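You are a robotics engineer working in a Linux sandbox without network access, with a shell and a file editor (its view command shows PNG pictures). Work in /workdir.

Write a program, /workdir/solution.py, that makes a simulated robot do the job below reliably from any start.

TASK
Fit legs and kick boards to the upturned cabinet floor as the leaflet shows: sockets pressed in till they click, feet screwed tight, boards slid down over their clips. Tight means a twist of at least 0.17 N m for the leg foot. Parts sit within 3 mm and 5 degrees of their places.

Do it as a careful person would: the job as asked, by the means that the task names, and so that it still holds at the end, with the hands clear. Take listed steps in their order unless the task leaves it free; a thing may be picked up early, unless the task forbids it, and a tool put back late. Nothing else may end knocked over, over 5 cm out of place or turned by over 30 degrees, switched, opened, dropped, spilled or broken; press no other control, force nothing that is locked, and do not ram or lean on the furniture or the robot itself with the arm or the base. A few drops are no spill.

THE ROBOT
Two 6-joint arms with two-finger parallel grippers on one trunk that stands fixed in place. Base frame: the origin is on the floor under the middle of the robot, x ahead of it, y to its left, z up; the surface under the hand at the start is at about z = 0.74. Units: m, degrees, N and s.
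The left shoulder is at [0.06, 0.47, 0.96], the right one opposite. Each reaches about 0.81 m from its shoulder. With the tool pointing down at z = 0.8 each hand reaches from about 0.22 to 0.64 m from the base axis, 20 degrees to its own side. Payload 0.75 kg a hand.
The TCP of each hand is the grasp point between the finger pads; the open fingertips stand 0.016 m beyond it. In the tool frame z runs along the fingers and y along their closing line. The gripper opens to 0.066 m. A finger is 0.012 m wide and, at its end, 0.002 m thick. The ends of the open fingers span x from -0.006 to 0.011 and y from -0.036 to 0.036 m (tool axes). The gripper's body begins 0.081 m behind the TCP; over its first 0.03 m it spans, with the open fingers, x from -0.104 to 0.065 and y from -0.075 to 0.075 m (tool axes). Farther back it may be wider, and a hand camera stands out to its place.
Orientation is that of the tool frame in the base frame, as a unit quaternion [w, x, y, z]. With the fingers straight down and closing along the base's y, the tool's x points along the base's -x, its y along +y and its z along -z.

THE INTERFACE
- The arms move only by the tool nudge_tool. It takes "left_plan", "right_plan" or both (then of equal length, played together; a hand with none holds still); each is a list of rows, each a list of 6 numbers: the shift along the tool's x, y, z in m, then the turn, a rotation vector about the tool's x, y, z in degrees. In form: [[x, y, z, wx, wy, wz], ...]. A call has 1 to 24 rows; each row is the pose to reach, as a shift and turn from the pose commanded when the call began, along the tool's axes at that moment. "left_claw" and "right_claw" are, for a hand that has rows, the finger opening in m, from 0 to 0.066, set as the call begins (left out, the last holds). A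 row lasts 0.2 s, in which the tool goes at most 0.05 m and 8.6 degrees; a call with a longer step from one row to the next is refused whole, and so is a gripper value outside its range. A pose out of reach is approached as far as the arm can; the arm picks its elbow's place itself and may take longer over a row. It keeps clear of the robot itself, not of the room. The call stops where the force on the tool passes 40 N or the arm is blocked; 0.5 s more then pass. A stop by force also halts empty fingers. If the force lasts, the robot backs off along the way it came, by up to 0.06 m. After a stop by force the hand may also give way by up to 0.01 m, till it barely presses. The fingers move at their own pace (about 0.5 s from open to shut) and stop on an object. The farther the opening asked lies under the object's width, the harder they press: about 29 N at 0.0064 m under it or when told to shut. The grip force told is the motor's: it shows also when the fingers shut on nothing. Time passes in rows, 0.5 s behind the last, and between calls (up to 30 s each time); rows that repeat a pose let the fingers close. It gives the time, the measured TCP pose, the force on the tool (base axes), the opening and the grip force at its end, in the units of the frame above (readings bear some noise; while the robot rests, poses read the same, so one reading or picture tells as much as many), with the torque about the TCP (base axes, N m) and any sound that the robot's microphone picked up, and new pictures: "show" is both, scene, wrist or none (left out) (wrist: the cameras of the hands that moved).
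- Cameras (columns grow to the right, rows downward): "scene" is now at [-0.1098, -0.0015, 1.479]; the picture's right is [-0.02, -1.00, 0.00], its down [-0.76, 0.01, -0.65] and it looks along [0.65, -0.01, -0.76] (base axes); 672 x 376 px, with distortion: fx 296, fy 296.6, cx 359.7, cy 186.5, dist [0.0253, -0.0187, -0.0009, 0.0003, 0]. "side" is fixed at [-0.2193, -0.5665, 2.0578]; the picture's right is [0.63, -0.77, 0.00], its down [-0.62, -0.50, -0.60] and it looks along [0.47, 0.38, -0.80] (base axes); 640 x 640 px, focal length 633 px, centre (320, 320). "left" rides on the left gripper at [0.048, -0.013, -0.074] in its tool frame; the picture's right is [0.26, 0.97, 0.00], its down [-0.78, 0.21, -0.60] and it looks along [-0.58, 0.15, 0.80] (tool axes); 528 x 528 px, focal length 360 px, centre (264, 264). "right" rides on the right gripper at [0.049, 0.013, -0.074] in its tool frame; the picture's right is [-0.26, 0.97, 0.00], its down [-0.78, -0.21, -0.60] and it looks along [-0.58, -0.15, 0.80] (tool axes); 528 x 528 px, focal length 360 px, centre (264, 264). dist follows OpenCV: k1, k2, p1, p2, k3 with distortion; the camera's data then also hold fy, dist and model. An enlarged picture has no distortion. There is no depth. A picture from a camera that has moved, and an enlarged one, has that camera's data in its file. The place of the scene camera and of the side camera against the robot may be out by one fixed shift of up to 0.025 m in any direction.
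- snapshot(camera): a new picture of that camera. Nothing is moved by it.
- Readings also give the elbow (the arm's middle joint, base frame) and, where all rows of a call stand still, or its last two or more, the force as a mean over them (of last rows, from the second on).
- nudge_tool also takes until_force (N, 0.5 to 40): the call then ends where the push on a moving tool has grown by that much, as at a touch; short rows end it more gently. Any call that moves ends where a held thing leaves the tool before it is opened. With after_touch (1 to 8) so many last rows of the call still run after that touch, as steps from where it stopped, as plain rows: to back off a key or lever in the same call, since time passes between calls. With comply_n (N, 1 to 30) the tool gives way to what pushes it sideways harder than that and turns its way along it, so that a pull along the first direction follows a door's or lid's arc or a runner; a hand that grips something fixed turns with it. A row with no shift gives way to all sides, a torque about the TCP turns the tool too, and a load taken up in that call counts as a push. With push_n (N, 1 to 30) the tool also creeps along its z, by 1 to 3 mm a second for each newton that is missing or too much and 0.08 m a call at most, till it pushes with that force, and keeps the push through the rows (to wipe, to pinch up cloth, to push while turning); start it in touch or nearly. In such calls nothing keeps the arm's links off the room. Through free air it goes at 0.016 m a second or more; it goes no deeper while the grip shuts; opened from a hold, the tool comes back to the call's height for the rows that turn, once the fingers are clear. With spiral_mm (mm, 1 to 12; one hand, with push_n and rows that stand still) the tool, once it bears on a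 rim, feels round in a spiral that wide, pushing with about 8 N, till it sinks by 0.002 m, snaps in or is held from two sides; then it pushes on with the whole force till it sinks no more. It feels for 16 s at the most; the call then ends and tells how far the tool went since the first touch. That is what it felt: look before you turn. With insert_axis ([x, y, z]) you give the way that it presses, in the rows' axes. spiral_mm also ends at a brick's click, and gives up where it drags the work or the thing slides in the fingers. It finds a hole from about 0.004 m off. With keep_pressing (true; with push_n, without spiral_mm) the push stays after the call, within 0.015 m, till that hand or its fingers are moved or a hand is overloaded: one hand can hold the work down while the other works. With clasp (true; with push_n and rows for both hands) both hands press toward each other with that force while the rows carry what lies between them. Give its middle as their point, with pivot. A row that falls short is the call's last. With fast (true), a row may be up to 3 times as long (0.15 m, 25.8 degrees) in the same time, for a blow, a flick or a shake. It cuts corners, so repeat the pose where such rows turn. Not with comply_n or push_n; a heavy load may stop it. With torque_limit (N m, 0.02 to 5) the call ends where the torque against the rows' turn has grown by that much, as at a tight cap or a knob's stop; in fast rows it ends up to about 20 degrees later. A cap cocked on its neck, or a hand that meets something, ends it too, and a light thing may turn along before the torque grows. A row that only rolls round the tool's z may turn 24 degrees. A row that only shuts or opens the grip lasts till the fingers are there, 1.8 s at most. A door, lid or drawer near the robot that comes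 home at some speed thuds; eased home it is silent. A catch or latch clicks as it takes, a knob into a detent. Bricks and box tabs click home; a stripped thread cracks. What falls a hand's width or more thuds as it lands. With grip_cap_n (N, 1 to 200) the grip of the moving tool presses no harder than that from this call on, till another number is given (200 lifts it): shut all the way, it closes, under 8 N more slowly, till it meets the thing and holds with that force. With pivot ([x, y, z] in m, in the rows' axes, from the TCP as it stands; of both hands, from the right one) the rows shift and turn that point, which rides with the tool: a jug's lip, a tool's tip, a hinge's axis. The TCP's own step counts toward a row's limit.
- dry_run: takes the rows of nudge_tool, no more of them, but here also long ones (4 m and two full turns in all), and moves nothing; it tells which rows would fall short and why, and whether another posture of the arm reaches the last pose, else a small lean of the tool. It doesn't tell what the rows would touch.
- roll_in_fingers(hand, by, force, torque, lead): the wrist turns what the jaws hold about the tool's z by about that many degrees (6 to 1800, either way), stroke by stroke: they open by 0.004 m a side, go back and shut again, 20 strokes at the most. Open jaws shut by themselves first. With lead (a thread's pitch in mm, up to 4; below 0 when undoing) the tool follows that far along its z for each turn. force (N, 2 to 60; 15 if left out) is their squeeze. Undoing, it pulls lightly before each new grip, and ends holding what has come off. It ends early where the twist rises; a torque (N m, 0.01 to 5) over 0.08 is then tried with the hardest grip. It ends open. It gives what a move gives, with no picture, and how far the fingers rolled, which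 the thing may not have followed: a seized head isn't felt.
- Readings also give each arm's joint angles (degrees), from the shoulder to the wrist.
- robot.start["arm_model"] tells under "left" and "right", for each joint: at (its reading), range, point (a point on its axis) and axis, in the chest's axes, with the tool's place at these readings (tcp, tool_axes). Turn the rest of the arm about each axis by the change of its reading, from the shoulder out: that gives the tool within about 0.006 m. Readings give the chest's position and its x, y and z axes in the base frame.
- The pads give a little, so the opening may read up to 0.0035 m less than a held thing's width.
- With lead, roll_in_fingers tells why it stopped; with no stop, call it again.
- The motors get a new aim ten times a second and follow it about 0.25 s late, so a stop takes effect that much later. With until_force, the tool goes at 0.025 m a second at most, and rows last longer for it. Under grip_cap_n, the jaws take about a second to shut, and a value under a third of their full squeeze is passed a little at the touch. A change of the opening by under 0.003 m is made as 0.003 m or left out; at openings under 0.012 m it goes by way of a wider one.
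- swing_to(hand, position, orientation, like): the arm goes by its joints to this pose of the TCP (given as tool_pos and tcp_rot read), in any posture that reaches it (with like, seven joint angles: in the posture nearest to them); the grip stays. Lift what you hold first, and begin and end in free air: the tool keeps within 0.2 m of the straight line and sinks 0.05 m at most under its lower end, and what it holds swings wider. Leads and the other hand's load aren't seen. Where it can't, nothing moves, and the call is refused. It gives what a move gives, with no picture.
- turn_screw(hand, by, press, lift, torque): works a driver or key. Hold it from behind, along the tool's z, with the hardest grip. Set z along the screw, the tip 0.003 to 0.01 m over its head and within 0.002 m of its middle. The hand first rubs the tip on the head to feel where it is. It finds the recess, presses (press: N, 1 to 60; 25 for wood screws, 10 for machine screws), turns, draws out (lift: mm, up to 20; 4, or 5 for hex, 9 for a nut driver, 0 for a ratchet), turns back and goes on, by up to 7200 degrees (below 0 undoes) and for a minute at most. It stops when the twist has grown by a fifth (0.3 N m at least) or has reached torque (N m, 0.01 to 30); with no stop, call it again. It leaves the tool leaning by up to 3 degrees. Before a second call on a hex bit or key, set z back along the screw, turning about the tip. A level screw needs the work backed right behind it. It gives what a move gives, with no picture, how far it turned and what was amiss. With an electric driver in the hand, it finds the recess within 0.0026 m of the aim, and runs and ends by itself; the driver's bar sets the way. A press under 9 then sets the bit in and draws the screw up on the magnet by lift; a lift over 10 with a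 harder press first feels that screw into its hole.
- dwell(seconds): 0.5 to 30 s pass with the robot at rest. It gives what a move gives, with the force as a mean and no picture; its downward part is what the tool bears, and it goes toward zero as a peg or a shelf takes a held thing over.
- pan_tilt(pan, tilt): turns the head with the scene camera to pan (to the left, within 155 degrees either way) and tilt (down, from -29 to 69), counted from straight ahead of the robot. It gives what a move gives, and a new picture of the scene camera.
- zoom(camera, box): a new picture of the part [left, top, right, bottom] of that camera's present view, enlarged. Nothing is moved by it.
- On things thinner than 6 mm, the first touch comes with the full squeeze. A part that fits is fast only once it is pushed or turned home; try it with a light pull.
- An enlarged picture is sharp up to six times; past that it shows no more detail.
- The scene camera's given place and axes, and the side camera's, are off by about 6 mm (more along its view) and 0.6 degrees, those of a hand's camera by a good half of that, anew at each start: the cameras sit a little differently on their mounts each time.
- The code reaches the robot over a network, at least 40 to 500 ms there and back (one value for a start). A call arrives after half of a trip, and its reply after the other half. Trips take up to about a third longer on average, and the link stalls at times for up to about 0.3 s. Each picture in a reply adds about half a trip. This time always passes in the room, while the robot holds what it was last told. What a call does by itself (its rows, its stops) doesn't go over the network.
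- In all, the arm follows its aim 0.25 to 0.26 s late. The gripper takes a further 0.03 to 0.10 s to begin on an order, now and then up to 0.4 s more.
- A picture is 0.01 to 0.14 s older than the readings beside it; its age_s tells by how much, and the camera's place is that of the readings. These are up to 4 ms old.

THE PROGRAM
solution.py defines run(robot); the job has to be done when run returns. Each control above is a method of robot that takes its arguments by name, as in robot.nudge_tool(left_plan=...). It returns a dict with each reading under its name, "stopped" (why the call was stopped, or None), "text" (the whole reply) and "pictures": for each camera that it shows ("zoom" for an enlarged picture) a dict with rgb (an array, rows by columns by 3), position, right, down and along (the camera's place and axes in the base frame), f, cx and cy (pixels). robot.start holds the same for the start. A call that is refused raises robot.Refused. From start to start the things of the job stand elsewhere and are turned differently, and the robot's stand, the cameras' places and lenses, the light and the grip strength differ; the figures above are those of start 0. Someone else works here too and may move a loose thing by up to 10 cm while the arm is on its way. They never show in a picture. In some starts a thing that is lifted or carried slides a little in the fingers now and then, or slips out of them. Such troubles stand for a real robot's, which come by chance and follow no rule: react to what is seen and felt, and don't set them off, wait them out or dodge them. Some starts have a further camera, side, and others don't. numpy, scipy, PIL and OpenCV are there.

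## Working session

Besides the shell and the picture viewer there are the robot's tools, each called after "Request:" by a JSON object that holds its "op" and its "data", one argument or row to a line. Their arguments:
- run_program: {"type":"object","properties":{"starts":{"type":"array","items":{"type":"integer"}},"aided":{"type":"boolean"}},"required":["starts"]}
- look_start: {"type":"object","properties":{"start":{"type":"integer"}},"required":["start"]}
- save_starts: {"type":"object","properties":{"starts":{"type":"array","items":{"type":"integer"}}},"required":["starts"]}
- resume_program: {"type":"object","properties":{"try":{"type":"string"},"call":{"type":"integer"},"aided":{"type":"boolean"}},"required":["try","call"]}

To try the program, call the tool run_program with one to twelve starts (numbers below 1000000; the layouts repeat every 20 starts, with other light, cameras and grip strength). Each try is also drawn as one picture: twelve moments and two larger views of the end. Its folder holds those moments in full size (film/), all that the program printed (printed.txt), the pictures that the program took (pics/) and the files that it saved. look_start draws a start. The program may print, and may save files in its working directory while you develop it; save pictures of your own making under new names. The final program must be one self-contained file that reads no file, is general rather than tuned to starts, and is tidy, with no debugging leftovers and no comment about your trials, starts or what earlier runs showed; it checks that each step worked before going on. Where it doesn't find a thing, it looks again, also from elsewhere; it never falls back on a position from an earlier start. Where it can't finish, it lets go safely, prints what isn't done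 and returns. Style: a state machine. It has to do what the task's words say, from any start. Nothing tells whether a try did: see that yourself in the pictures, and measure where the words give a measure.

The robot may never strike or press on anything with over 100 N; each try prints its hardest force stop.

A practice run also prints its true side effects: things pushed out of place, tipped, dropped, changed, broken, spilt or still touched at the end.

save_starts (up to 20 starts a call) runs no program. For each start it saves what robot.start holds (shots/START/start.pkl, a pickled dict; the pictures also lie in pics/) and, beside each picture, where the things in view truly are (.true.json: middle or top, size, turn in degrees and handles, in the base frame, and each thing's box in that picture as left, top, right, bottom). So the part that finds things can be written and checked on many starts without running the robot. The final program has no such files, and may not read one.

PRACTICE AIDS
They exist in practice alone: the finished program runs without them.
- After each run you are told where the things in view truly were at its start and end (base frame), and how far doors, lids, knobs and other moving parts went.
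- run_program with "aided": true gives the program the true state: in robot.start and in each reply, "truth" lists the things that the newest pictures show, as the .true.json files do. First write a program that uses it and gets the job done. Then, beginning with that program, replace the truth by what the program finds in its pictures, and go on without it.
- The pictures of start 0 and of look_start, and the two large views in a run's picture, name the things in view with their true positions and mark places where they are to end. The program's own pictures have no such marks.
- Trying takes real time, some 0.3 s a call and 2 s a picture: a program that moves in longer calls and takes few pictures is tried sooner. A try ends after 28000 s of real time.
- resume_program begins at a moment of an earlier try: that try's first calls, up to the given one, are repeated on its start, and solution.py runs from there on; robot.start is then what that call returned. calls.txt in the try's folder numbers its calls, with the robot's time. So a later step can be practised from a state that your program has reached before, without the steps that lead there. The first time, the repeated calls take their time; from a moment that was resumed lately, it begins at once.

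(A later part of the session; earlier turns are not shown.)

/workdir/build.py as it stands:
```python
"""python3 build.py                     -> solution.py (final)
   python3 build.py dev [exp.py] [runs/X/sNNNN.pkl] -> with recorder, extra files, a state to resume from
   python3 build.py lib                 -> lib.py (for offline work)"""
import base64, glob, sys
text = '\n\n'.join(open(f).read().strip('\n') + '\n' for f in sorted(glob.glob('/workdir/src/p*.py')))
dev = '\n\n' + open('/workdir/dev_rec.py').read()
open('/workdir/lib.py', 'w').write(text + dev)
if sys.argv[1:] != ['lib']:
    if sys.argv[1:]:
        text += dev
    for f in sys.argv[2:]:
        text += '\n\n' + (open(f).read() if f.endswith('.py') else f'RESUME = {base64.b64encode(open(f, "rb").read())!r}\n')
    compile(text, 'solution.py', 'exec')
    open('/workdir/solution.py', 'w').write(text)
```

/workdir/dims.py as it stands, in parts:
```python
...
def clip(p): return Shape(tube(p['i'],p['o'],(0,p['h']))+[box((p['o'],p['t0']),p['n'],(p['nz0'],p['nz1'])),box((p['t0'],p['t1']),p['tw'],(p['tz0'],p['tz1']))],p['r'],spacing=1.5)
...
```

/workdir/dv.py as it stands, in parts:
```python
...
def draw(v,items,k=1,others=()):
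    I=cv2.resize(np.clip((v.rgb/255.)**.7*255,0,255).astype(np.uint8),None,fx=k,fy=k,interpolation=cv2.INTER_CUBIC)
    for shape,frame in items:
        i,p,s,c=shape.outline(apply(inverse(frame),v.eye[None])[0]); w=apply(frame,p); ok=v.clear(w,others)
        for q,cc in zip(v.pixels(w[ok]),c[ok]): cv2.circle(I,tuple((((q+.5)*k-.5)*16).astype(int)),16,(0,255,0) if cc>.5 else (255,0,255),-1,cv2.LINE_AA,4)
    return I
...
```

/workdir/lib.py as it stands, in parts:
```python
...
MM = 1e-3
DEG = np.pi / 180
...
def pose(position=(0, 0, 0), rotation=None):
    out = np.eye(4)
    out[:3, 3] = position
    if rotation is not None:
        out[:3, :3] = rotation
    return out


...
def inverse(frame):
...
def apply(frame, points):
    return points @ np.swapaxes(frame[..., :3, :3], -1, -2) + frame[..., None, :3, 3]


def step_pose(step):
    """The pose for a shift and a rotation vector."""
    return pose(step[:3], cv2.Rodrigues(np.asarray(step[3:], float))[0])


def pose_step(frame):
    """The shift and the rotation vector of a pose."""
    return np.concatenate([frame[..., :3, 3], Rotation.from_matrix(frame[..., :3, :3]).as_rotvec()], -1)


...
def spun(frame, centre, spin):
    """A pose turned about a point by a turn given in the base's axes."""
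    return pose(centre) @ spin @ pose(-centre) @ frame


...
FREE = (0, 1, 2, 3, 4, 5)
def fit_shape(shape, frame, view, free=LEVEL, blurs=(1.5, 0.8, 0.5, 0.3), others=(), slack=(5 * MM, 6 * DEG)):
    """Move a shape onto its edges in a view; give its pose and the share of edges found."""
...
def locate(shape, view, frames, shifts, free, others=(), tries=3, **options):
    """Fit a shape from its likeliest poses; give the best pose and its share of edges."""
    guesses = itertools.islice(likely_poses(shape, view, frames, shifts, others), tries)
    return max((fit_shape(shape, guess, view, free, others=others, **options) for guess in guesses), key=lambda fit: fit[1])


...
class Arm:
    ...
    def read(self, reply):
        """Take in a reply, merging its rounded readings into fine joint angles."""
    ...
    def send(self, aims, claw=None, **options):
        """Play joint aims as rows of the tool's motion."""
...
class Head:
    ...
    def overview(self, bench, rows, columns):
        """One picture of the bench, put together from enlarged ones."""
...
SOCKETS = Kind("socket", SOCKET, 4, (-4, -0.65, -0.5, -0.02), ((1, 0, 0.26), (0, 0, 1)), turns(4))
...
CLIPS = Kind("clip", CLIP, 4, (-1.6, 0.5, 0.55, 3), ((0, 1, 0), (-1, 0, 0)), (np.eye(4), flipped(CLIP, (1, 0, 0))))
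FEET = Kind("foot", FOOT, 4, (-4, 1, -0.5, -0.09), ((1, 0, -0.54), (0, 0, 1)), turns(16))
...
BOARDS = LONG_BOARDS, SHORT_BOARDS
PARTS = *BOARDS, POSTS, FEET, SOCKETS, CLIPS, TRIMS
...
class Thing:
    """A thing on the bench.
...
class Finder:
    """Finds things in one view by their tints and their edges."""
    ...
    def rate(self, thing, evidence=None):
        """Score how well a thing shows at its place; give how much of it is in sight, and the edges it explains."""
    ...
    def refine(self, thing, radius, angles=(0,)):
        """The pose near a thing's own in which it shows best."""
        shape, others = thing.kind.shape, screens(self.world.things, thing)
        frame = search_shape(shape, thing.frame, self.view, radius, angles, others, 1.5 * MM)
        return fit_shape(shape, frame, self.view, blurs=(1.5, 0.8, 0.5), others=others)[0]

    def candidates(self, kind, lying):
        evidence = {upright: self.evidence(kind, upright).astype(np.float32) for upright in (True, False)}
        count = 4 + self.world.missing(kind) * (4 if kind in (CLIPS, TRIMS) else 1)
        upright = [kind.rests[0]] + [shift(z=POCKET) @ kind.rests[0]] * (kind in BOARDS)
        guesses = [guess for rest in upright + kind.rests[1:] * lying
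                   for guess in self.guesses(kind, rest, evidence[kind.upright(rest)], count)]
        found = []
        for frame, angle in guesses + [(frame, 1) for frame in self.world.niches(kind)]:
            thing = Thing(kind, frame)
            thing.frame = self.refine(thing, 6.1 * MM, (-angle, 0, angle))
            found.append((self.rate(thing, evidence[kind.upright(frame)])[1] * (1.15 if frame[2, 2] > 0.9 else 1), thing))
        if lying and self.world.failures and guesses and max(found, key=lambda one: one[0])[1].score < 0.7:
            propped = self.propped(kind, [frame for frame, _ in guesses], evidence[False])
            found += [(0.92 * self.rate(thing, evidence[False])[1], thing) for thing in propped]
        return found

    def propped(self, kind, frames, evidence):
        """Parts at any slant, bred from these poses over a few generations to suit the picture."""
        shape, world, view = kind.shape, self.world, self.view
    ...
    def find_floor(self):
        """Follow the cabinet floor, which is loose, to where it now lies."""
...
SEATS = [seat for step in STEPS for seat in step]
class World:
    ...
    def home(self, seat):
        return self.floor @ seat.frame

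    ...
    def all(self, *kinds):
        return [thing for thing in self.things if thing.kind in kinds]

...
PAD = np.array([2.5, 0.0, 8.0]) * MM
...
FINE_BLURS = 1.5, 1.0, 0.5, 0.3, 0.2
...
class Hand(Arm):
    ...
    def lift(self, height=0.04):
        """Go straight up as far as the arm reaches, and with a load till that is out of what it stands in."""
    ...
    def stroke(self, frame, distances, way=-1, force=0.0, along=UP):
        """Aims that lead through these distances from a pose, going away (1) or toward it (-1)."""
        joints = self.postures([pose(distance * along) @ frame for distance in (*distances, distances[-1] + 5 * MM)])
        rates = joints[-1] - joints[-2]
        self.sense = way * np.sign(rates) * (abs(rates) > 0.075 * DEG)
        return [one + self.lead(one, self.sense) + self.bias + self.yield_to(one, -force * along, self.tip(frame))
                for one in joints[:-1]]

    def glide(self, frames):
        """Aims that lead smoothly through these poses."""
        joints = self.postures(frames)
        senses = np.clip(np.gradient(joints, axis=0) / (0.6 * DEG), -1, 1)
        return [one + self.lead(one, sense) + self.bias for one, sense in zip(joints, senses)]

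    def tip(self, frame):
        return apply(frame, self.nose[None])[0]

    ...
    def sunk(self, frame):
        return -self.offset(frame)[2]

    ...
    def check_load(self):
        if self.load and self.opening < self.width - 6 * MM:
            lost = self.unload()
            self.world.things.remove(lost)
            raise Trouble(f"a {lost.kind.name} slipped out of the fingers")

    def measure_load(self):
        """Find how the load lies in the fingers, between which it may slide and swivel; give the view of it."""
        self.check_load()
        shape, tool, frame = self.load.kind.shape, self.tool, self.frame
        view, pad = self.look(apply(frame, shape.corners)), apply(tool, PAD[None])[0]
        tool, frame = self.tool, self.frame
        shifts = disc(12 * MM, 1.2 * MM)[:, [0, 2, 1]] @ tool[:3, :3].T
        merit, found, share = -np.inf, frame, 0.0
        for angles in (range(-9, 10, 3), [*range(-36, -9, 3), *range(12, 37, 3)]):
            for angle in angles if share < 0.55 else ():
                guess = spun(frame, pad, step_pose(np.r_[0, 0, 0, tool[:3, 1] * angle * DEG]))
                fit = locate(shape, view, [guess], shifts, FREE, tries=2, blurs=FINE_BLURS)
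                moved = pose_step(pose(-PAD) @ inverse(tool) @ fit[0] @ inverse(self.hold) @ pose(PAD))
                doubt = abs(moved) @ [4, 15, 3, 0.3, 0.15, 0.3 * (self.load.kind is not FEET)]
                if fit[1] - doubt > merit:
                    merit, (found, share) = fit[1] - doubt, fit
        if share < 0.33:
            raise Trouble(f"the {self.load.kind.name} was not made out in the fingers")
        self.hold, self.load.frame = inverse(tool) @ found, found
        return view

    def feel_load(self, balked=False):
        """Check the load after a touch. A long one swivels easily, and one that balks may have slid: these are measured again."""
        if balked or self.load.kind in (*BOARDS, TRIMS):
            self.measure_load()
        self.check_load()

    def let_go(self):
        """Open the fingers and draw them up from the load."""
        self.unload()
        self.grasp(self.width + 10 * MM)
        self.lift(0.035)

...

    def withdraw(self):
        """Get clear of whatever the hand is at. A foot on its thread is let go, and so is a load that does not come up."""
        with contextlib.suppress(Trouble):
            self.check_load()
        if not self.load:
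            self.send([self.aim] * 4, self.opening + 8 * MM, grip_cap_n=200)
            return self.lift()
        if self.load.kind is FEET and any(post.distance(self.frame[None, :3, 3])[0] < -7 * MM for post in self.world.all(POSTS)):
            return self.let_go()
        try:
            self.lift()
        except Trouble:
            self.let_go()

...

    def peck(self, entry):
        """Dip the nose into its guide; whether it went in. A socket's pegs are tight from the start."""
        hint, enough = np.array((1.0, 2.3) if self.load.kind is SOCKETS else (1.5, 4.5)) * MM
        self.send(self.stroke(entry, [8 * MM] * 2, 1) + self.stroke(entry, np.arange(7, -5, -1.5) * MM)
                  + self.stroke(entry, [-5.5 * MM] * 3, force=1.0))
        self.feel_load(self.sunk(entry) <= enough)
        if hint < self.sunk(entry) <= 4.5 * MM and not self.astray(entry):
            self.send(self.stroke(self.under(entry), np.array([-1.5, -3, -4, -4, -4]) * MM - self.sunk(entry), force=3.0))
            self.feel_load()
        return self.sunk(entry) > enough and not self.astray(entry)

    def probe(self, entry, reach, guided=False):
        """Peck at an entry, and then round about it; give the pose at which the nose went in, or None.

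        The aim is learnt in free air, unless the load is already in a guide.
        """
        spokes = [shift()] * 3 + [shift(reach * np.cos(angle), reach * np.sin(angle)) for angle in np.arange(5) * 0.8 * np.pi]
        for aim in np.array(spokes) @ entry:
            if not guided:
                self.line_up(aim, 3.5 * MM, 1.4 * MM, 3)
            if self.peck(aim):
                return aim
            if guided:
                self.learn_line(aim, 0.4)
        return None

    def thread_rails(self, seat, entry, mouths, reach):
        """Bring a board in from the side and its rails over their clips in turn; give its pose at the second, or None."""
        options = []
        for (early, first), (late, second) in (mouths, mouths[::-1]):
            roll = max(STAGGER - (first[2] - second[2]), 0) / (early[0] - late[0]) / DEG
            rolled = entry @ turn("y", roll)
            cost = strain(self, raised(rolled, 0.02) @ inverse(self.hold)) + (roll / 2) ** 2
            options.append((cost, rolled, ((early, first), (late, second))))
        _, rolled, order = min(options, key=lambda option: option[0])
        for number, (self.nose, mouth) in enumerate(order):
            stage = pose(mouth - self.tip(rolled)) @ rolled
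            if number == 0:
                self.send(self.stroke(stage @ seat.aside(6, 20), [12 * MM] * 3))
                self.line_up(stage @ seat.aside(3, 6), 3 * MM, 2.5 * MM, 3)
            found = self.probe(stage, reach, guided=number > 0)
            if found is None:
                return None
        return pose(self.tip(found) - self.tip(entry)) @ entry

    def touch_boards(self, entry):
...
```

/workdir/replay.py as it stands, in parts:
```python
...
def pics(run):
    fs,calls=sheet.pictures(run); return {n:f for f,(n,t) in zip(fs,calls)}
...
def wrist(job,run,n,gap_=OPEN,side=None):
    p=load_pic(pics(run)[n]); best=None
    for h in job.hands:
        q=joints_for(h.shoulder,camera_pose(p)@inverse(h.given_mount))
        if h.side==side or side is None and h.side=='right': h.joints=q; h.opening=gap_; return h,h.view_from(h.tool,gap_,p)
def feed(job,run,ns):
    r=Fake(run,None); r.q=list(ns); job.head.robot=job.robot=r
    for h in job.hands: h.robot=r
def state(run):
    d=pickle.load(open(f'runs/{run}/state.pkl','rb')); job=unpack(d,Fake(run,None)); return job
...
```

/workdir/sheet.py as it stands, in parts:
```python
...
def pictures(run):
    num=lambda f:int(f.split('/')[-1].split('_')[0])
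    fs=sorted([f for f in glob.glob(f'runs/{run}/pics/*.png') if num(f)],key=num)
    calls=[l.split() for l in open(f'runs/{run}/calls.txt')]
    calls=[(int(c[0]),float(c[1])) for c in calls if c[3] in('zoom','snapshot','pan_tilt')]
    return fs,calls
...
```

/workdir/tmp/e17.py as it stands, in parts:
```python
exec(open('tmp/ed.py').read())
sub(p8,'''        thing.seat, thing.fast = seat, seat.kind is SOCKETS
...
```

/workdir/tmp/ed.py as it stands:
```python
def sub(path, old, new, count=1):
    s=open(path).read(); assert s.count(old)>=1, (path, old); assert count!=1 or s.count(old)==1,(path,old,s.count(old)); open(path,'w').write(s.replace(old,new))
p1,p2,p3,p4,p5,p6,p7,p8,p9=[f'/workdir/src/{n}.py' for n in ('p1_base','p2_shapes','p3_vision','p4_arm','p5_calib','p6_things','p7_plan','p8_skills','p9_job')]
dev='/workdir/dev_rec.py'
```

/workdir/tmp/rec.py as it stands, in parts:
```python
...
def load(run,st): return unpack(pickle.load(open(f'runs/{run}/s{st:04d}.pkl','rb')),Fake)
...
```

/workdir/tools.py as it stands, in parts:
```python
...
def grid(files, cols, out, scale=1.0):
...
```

View /workdir/tmp/s.jpg

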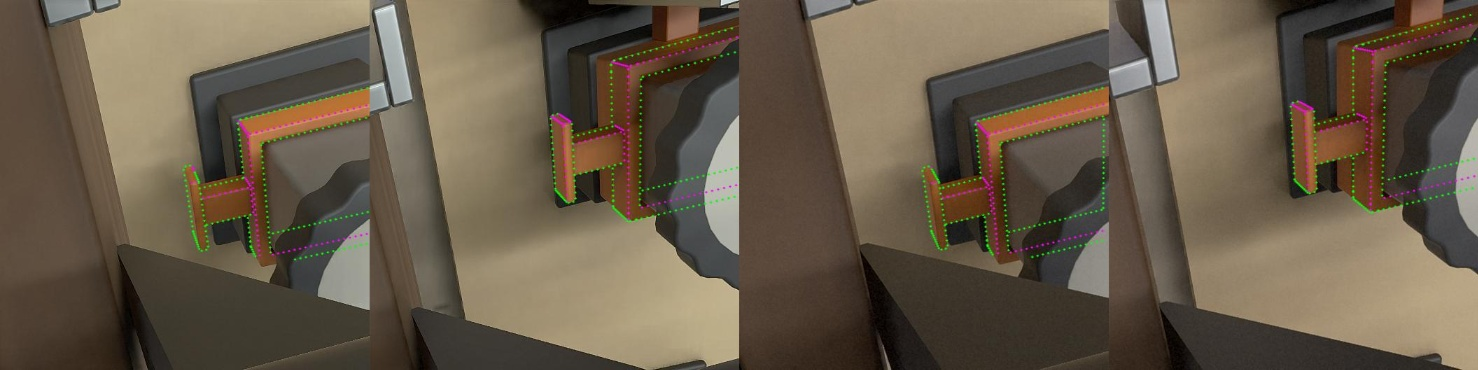

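```bash
cd /workdir && export OMP_NUM_THREADS=1 OPENBLAS_NUM_THREADS=1; cat > tmp/r113.py <<'E'
import sys; sys.path.insert(0,'.')
from replay import *
ims=[]
for run,fl,ns in (('037_start111',[982,983],[1004,1006]),('037_start100',[980,981],[1004,1006])):
    job=state(run); w=job.world
    w.things=[t for t in w.things if t.kind not in PARTS]
    for s in SEATS[:17]: w.things.append(Thing(s.kind,w.home(s),s,fast=True))
    feed(job,run,fl); Finder(job.head.overview(w.bench,1,2),w).find_floor()
    for n in ns:
        h,v=wrist(job,run,n,.0154)
        I=draw(v,[(t.kind.shape,t.frame) for t in w.things if t.seat and t.kind in (CLIPS,FEET,SOCKETS)])
        ims.append(cv2.resize(np.vstack([v.rgb[:110,180:520],I[:210,180:520]]),None,fx=2,fy=2,interpolation=cv2.INTER_CUBIC))
grid(ims,2,'tmp/s.jpg',1)
E
python3 tmp/r113.py & python3 - <<'E'
import sys,glob,json,numpy as np
sys.path.insert(0,'.'); import sheet
for d in sorted(glob.glob('runs/03[57]_start*')):
    run=d[5:]; fs,calls=sheet.pictures(run); J=[json.load(open(f[:-3]+'json')) for f in fs]; N=[c[0] for c in calls]; P=np.array([j['position'] for j in J])*1e3; A=np.array([j['along'] for j in J])
    print(run[9:],'pushed' in open(d+'/printed.txt').read())
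    for k in range(len(N)-5):
        if N[k]>600 and N[k+1]==N[k]+1 and N[k+3]==N[k+2]+1 and N[k+2]-N[k+1] in(2,3) and P[k:k+5,2].max()<1200 and N[k+4]-N[k+3]>3:
            s=f'   {N[k+4]} along {A[k+4].round(1)} z{P[k+4,2]-P[k+3,2]:.0f}:'; m=k+4
            while m+1<len(N) and N[m+1]-N[m]<=4 and np.linalg.norm(P[m+1]-P[m])<30: s+=' '+str((P[m+1]-P[m]).round().astype(int).tolist()).replace(' ',''); m+=1
            print(s[:190])
E
wait
```

```text
81 False
   788 along [-0.2 -0.  -1. ] z-24: [2,1,-10] [0,3,0] [2,2,-4] [-1,7,0]
   829 along [ 0.8 -0.2 -0.5] z-20: [0,0,-14]
   906 along [ 0.1  0.8 -0.6] z2:
82 False
   981 along [-0.1 -0.5 -0.9] z-22: [0,0,-13]
   1040 along [ 0.6 -0.1 -0.8] z-22: [-1,0,-15]
   1076 along [-0.   0.6 -0.8] z-4:
86 False
   910 along [ 0.2 -0.7 -0.7] z-8: [1,0,-13]
   993 along [ 0.5 -0.1 -0.8] z-20: [-1,0,-16]
   1054 along [-0.   0.7 -0.7] z0:
87 False
   917 along [-0.2 -0.3 -0.9] z-8: [1,3,-5] [-5,-10,-8]
   980 along [ 0.6 -0.2 -0.8] z-24: [0,1,-11]
   1017 along [ 0.6 -0.4 -0.7] z-11:
89 False
   866 along [-0.2 -0.5 -0.9] z-12: [0,0,-12]
   902 along [-0.5  0.2 -0.8] z-18: [0,1,-13]
   938 along [ 0.6 -0.3 -0.8] z-8:
92 False
   916 along [-0.2 -0.5 -0.9] z-13: [2,-1,-13]
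   971 along [ 0.5 -0.2 -0.9] z-21: [-2,0,-15]
93 True
   857 along [-0.2 -0.5 -0.9] z-17: [0,0,-12]
   918 along [-0.5  0.2 -0.8] z-32: [-1,0,-14]
   976 along [-0.   0.7 -0.7] z-1:
95 False
   938 along [ 0.2  0.6 -0.8] z-15: [0,0,-12]
   994 along [ 0.5 -0.2 -0.8] z-19: [0,1,-14]
   1049 along [ 0.6 -0.3 -0.7] z-12:
97 False
99 False
100 True
   923 along [-0.1 -0.3 -0.9] z-7: [1,0,-16]
   1004 along [ 0.6 -0.1 -0.8] z-22: [8,-2,-5]
   1045 along [ 0.7 -0.1 -0.7] z-20: [-1,0,-18]
   1127 along [-0.1  0.2 -1. ] z-17: [1,2,-21]
   1226 along [ 0.   0.7 -0.8] z-2:
103 False
104 False
   897 along [-0.1 -0.3 -1. ] z-6: [2,1,-14]
   931 along [ 0.6 -0.1 -0.8] z-18: [0,0,-15]
   992 along [-0.  -0.1 -1. ] z-25:
105 False
   807 along [-0.2 -0.  -1. ] z-3: [1,1,-11] [-1,-2,-7]
   862 along [ 0.8 -0.2 -0.6] z-22: [0,0,-15]
   939 along [ 0.   0.8 -0.6] z1:
108 True
   984 along [-0.2 -0.3 -0.9] z-22: [-1,5,-5] [-1,-7,-5]
   1024 along [-0.5  0.2 -0.9] z-14: [0,1,-14]
   1149 along [-0.4 -0.4 -0.8] z-27:
110 False
   874 along [-0.2 -0.5 -0.8] z-34:
   928 along [ 0.2 -0.7 -0.7] z-33: [0,0,-5] [1,7,1] [-1,1,-5] [2,1,-4] [-1,1,-14]
   993 along [ 0.9 -0.2 -0.5] z-20: [-2,0,-15]
   1049 along [-0.6 -0.  -0.8] z-27:
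111 True
   928 along [-0.1 -0.7 -0.7] z-34: [0,-1,-13]
   1004 along [ 0.6 -0.2 -0.8] z-20: [8,0,-7]
   1045 along [-0.5  0.1 -0.9] z-19: [1,2,-22]
   1118 along [-0.   0.6 -0.8] z-3:
114 False
   905 along [-0.2 -0.5 -0.9] z-20: [0,-2,-6] [-1,-3,-9]
   992 along [ 0.9 -0.2 -0.5] z-23: [0,0,-13]
   1042 along [ 0.   0.6 -0.8] z-3:
116 False
   805 along [-0.1 -0.1 -1. ] z-10: [0,0,-13]
   859 along [ 0.8 -0.1 -0.5] z-21: [-2,0,-12]
   916 along [ 0.   0.8 -0.6] z3:
118 True
   1094 along [-0.1 -0.1 -1. ] z-9: [0,0,-7] [1,2,-5] [1,0,-1] [-1,1,1] [0,1,-1] [-1,2,0] [0,0,-2] [-1,4,7] [0,-11,-7] [0,4,2] [0,0,-2] [0,4,2] [0,-1,-2] [1,4,1] [0,0,-1] [-3,1,-5]
   1163 along [-0.3  0.2 -0.9] z-13: [-1,2,-16]
   1230 along [ 0.1  0.8 -0.6] z1:
```

View /workdir/tmp/s.jpg

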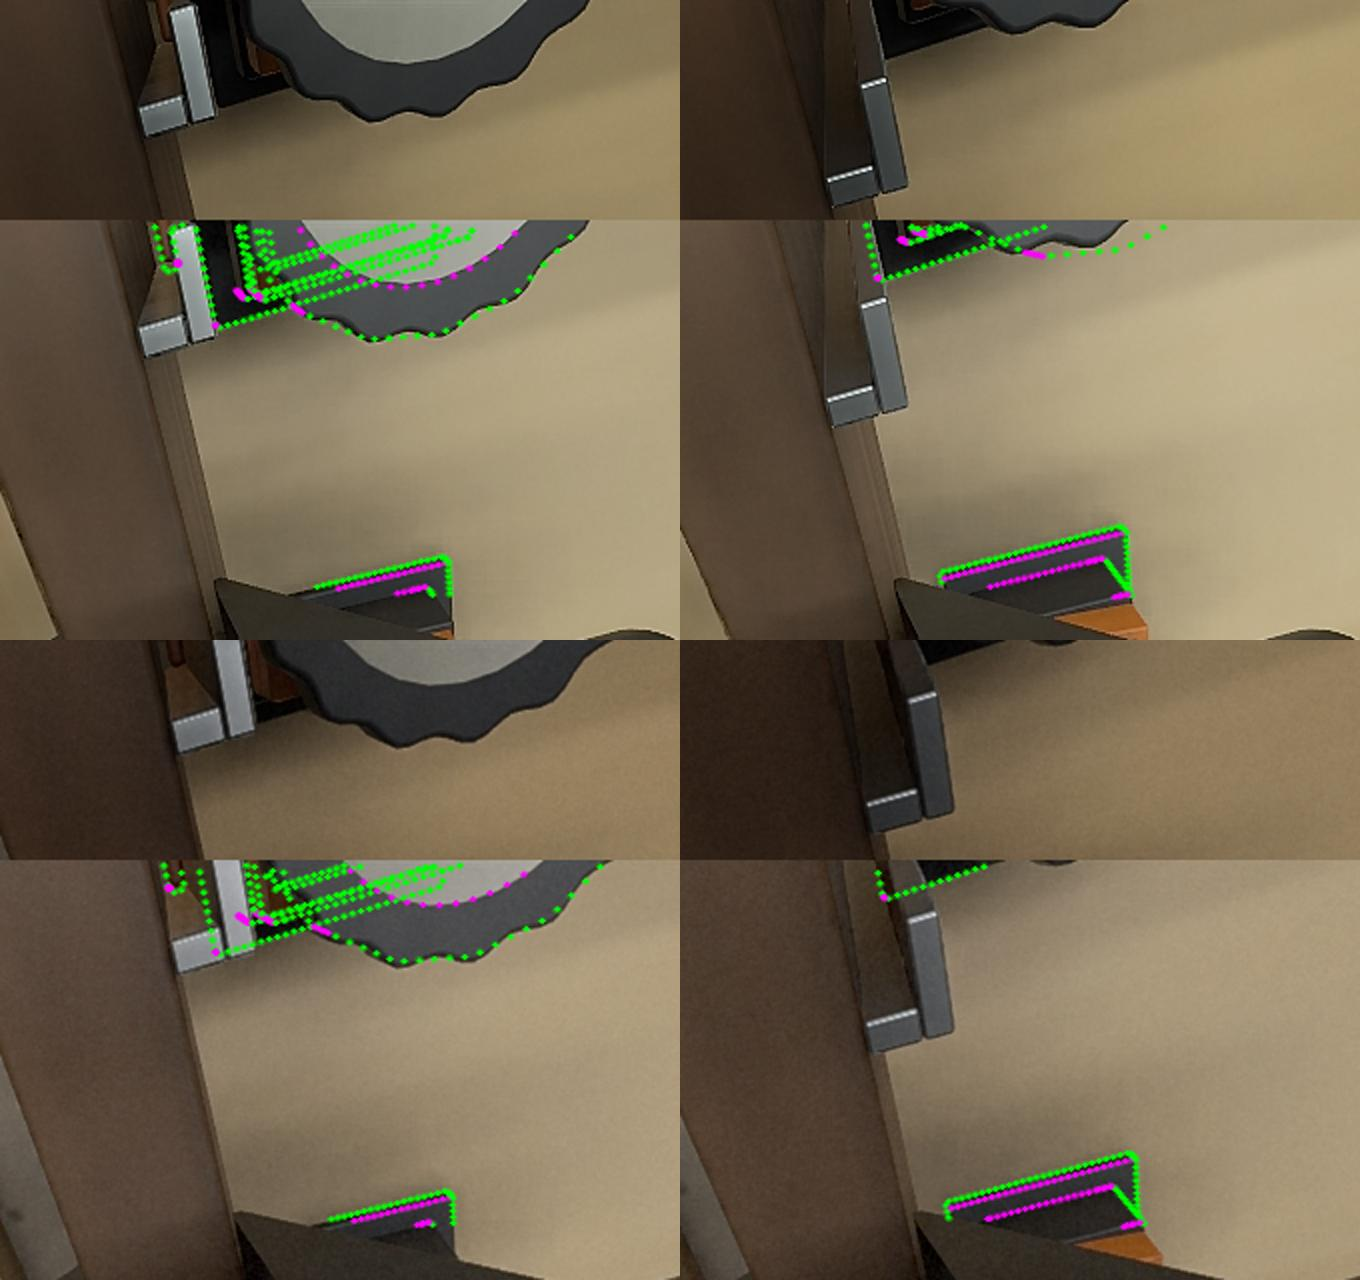

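```bash
cd /workdir; awk '$1>880 && $1<960 {printf "%s:%s:%s ", $1,int($2),substr($4,1,1)}' runs/037_start103/calls.txt; python3 sheet.py 037_start103 900 1130 9
```

```text
881:2064:n 882:2064:z 883:2069:n 884:2073:n 885:2077:n 886:2079:n 887:2079:z 888:2084:n 889:2088:n 890:2091:n 891:2093:n 892:2094:z 893:2099:n 894:2103:n 895:2106:n 896:2108:n 897:2108:z 898:2114:n 899:2117:n 900:2121:n 901:2123:n 902:2123:z 903:2129:n 904:2132:n 905:2136:n 906:2138:n 907:2138:z 908:2144:n 909:2147:n 910:2151:n 911:2153:n 912:2153:z 913:2159:n 914:2162:n 915:2166:n 916:2168:n 917:2168:z 918:2172:n 919:2175:n 920:2178:n 921:2181:n 922:2181:z 923:2185:n 924:2188:n 925:2191:n 926:2194:n 927:2196:n 928:2200:n 929:2202:n 930:2202:s 931:2203:z 932:2203:z 933:2208:n 934:2208:z 935:2211:n 936:2214:n 937:2215:n 938:2217:n 939:2218:z 940:2223:n 941:2224:n 942:2224:z 943:2225:z 944:2228:n 945:2230:n 946:2233:n 947:2236:n 948:2237:n 949:2238:n 950:2240:n 951:2242:n 952:2246:n 953:2247:s 954:2247:z 955:2247:z 956:2253:n 957:2255:n 958:2255:z 959:2261:n 330 330
```

View /workdir/tmp/s.jpg

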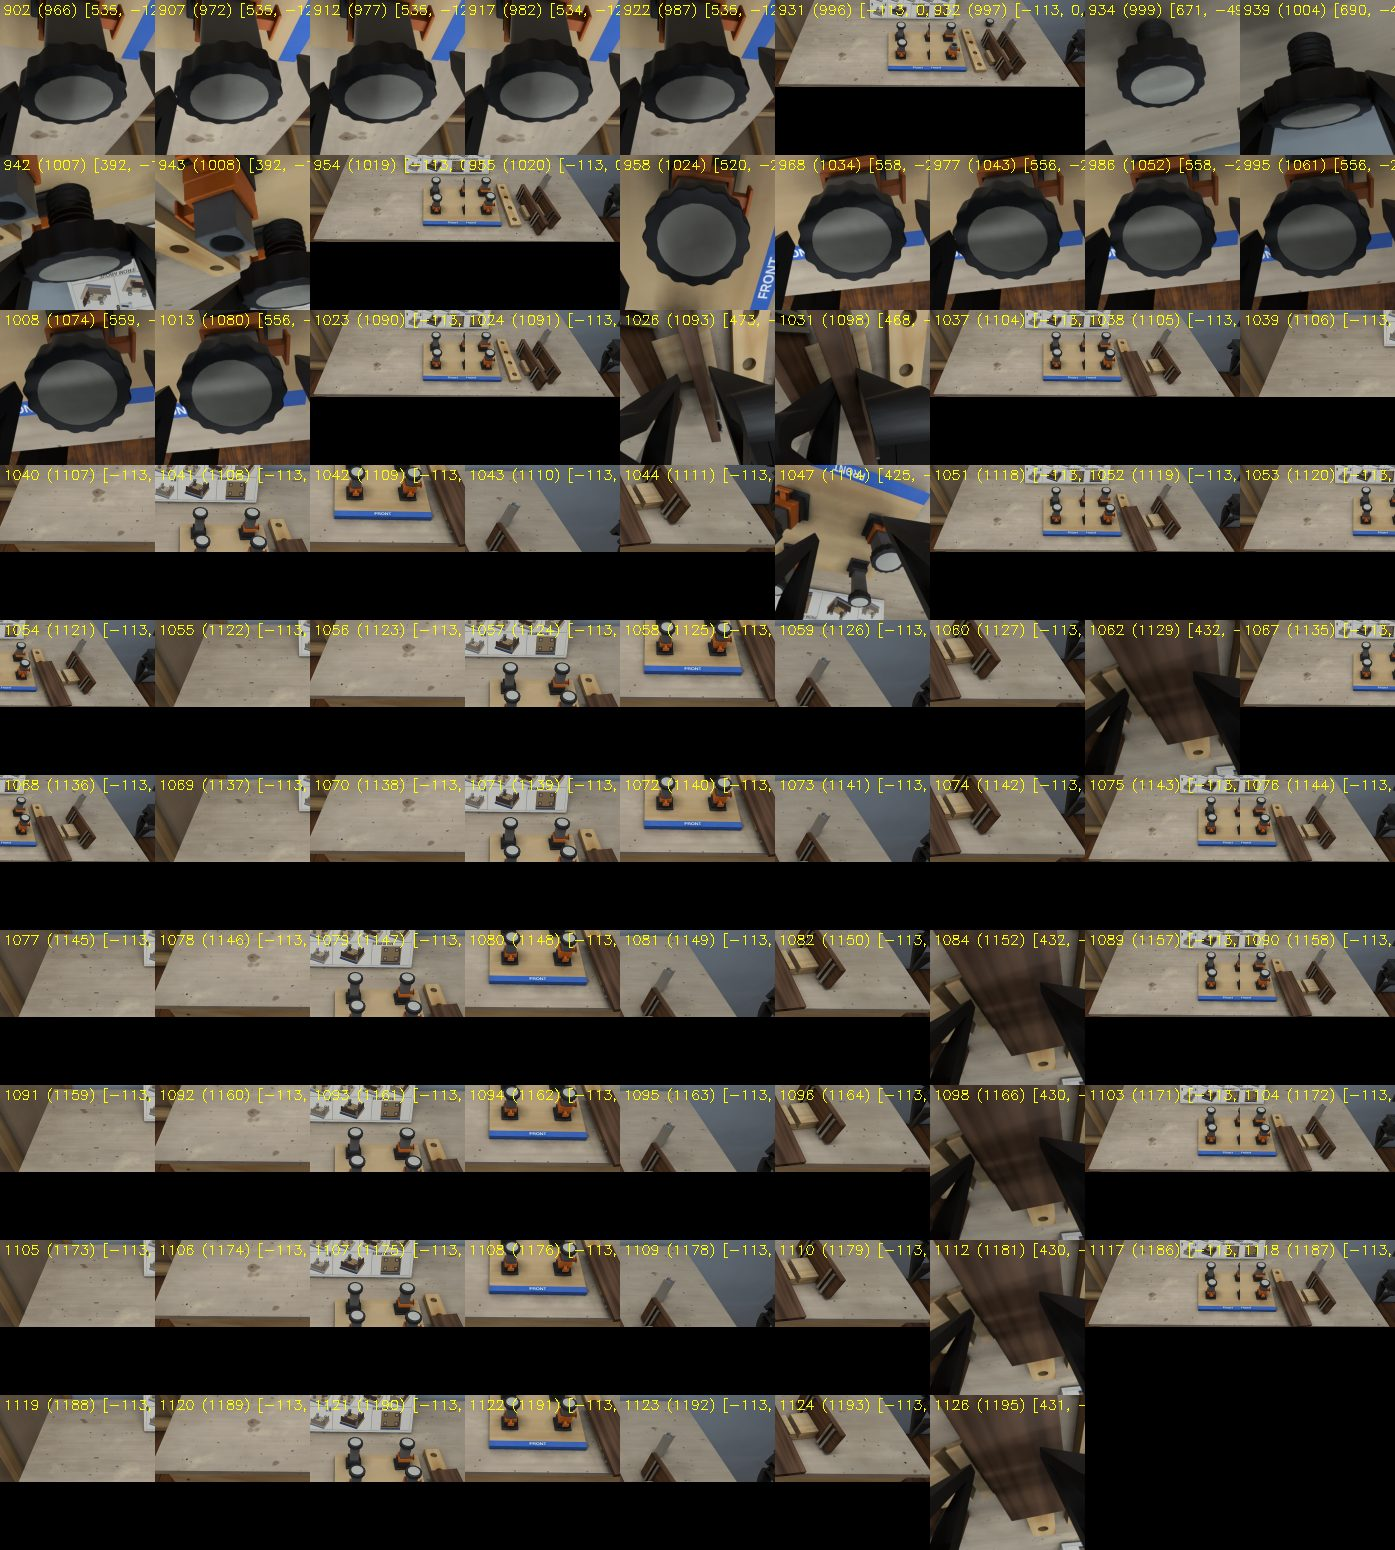

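```bash
cd /workdir && cat > tmp/e18.py <<'E'
exec(open('tmp/ed.py').read())
sub(p8,'''                fit = locate(shape, view, [guess], shifts, FREE, tries=2, blurs=FINE_BLURS)
                moved = pose_step(pose(-PAD) @ inverse(tool) @ fit[0] @ inverse(self.hold) @ pose(PAD))
                doubt = abs(moved) @ [4, 15, 3, 0.3, 0.15, 0.3 * (self.load.kind is not FEET)]
                if fit[1] - doubt > merit:
                    merit, (found, share) = fit[1] - doubt, fit
''','''                fits = [locate(shape, view, [guess], shifts, FREE, tries=2, blurs=FINE_BLURS)]
                for fit in fits + [fit_shape(shape, guess, view, FREE, FINE_BLURS[1:])]:
                    moved = pose_step(pose(-PAD) @ inverse(tool) @ fit[0] @ inverse(self.hold) @ pose(PAD))
                    doubt = abs(moved) @ [4, 15, 3, 0.3, 0.15, 0.3 * (self.load.kind is not FEET)]
                    if fit[1] - doubt > merit:
                        merit, (found, share) = fit[1] - doubt, fit
''')
sub(p8,'''    def withdraw(self):
        """Get clear of whatever the hand is at. A foot on its thread is let go, and so is a load that does not come up."""
        with contextlib.suppress(Trouble):
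            self.check_load()
''','''    def square(self):
        """Level a cocked board about its higher rail, lest it bind on a clip and take the leg up with it."""
        frame = self.frame
        roll = np.arcsin(frame[2, 0])
        if self.load.kind in BOARDS and frame[2, 2] > 0.85 and abs(roll) > 2 * DEG:
            pivot = max(apply(frame, np.outer(self.load.kind.rails, X) * MM), key=lambda point: point[2])
            spins = [step_pose(np.r_[0, 0, 0, frame[:3, 1] * angle]) for angle in np.linspace(0, roll, 7)]
            self.send(self.glide([spun(frame, pivot, spin) for spin in spins]))

    def withdraw(self):
        """Get clear of whatever the hand is at. A foot on its thread is let go, and so is a load that does not come up."""
        if self.load:
            with contextlib.suppress(Trouble):
                self.feel_load()
''')
sub(p8,'''        try:
            self.lift()
        except Trouble:
            self.let_go()
''','''        try:
            self.square()
            self.lift()
        except Trouble:
            self.let_go()
''')
sub(p8,'''    def peck(self, entry):
        """Dip the nose into its guide; whether it went in. A socket's pegs are tight from the start."""
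        hint, enough = np.array((1.0, 2.3) if self.load.kind is SOCKETS else (1.5, 4.5)) * MM
        self.send(self.stroke(entry, [8 * MM] * 2, 1) + self.stroke(entry, np.arange(7, -5, -1.5) * MM)
                  + self.stroke(entry, [-5.5 * MM] * 3, force=1.0))
''','''    def peck(self, entry, rise):
        """Dip the nose into its guide from this height or more; whether it went in. A socket's pegs are tight from the start."""
        hint, enough = np.array((1.0, 2.3) if self.load.kind is SOCKETS else (1.5, 4.5)) * MM
        top = max(rise, -self.sunk(entry))
        self.send(self.stroke(entry, [rise] * 2, 1) * int(top == rise) + self.stroke(entry, np.arange(top / MM - 1, -4.9, -1.5) * MM)
                  + self.stroke(entry, [-5.5 * MM] * 3, force=1.0))
''')
sub(p8,'''        The aim is learnt in free air, unless the load is already in a guide.
        """
''','''        The aim is learnt in free air, unless the load is already in a guide. A board is then
        lifted but little, or its other rail may hang on the neck of its clip.
        """
        rise = (4 if guided and self.load.kind in BOARDS else 8) * MM
''')
sub(p8,'''            if self.peck(aim):
                return aim
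            if guided:
''','''            entered = self.peck(aim, rise)
            if guided and self.hung(aim):
                return None
            if entered:
                return aim
            if guided:
''')
sub(p8,'''    def probe(self, entry, reach, guided=False):
''','''    def hung(self, frame):
        """Whether the load's middle has stayed behind its nose on the way down through this pose."""
        return (self.frame - frame)[2, :3] @ (self.load.kind.shape.middle - self.nose) > 4 * MM

    def probe(self, entry, reach, guided=False):
''')
sub(p8,'''        for number, (self.nose, mouth) in enumerate(order):
            stage = pose(mouth - self.tip(rolled)) @ rolled
''','''        felt = np.zeros(3)
        for number, (self.nose, mouth) in enumerate(order):
            stage = pose(mouth + felt - self.tip(rolled)) @ rolled
''')
sub(p8,'''            if found is None:
                return None
        return pose(self.tip(found)''','''            if found is None:
                return None
            felt = self.tip(found) - mouth
        return pose(self.tip(found)''')
sub(p8,'''                return found
            self.send(self.stroke(entry, np.linspace(-self.sunk(entry), 10 * MM, 6), 1)
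''','''                return found
            self.square()
            self.send(self.stroke(entry, np.linspace(-self.sunk(entry), 10 * MM, 6), 1)
''')
E
python3 tmp/e18.py && python3 build.py lib && export OMP_NUM_THREADS=1 OPENBLAS_NUM_THREADS=1 && cat > tmp/feet.py <<'E'
import sys; sys.path.insert(0,'.')
from replay import *
import glob,os
for run in sorted(os.path.dirname(f)[5:] for f in glob.glob('runs/03[57]*/state.pkl')):
    job=state(run); w=job.world; P=pics(run); N=sorted(P); head=lambda n:json.load(open(P[n][:-3]+'json'))['position'][2]>1.4
    k=max(k for k in range(1,len(N)-1) if head(N[k]) and head(N[k+1]) and not head(N[k-1]))
    w.things=[t for t in w.things if t.kind not in PARTS]
    for s in SEATS: w.things.append(Thing(s.kind,w.home(s),s,fast=True))
    feed(job,run,N[k:k+2]); f=Finder(job.head.overview(w.bench,1,2),w); f.find_floor(); out=[]
    for t in w.all(FEET):
        t.frame=f.refine(t,4.6*MM); s=f.rate(t)[0]; out.append(f'{t.score:.2f}/{s:.1f}/{np.linalg.norm(t.frame[:3,3]-w.home(t.seat)[:3,3])*1e3:.1f}')
    print(run,*out)
E
python3 tmp/feet.py > tmp/o3 2>&1 & (python3 tmp/r111.py 037_start111 -20 0 0 982,983 991,994,997,1004,1006,1011 | cut -c1-110; python3 tmp/r111.py 037_start100 -20 0 0 980,981 990,993,996,1004,1006,1010 | cut -c1-110); wait; cat tmp/o3
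```

```text
[479.4  -96.94 758.     0.     0.    -0.02]
991 board in home [ -55.1 -401.2   22.    -0.3    0.2  -14.1] pad in board [-20.2  -8.2  70.9] [(0.95, -54.7, 
994 board in home [ 47.3 -16.1  70.    0.1   0.    0.1] pad in board [-20.2  -8.2  70.9] [(0.96, 47.4, 69.9, 0
997 board in home [-51.  -41.4  70.8  -0.2  -0.1  -0. ] pad in board [-20.4  -8.1  71.3] [(0.95, -51.1, 70.8, 
1004 board in home [-1.7 -0.7 50.7 -0.2  0.1 -0.4] pad in board [-20.3  -8.2  71.3] [(0.82, -4.5, 51.2, -0.4),
1006 board in home [-1.9  1.2 43.3  1.1  8.6 -0.6] pad in board [-21.3  -8.2  70.5] [(0.87, -1.8, 43.3, 8.6), 
1011 board in home [-206.9  113.3   10.9    8.8   10.6  -88. ] pad in board [-23.6  -8.8  67.2] [(0.63, -206.9
[475.74  43.49 758.     0.     0.    -1.49]
990 board in home [-176.9 -276.    22.5   -0.4   -0.4  102.2] pad in board [-20.7  -7.6  72.2] [(0.81, -176.9,
993 board in home [ 47.4 -20.1  69.6  -0.2   0.7   0.1] pad in board [-20.7  -7.5  72.2] [(0.83, 47.4, 69.6, 0
996 board in home [-50.7 -42.1  70.6  -0.4   0.2  -0.1] pad in board [-20.7  -7.5  72.2] [(0.75, -50.7, 70.6, 
1004 board in home [-1.4 -0.2 49.1  0.1 -0.  -0.1] pad in board [-20.4  -7.5  72.4] [(0.78, 0.4, 48.8, 0.3), (
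1006 board in home [-2.9  0.5 42.3  2.   8.3 -0.8] pad in board [-20.2  -7.2  73. ] [(0.76, -2.9, 42.3, 8.3), 
1010 board in home [ 123.  -215.6    9.    -2.8   14.9   15.9] pad in board [-23.4  -7.4  71.3] [(0.77, 123.0,
035_start92 0.88/0.9/1.1 0.84/0.9/0.5 0.62/0.9/0.3 0.58/0.9/0.2
035_start93 0.91/0.9/0.6 0.87/0.9/0.9 0.69/0.9/0.2 0.62/0.9/0.5
035_start99 0.91/0.9/0.8 0.00/0.9/6.4 0.00/0.9/4.3 0.10/0.9/6.2
037_start100 0.86/0.9/0.8 0.00/0.9/7.3 0.67/0.9/0.8 0.57/0.9/2.4
037_start103 0.84/0.9/3.2 0.90/0.9/1.1 0.46/0.9/0.6 0.87/0.9/0.5
037_start111 0.88/0.9/1.0 0.00/0.9/4.0 0.63/0.9/0.7 0.58/0.9/2.9
037_start118 0.88/0.9/0.7 0.89/0.9/0.8 0.67/0.9/0.8 0.60/0.9/0.9
```

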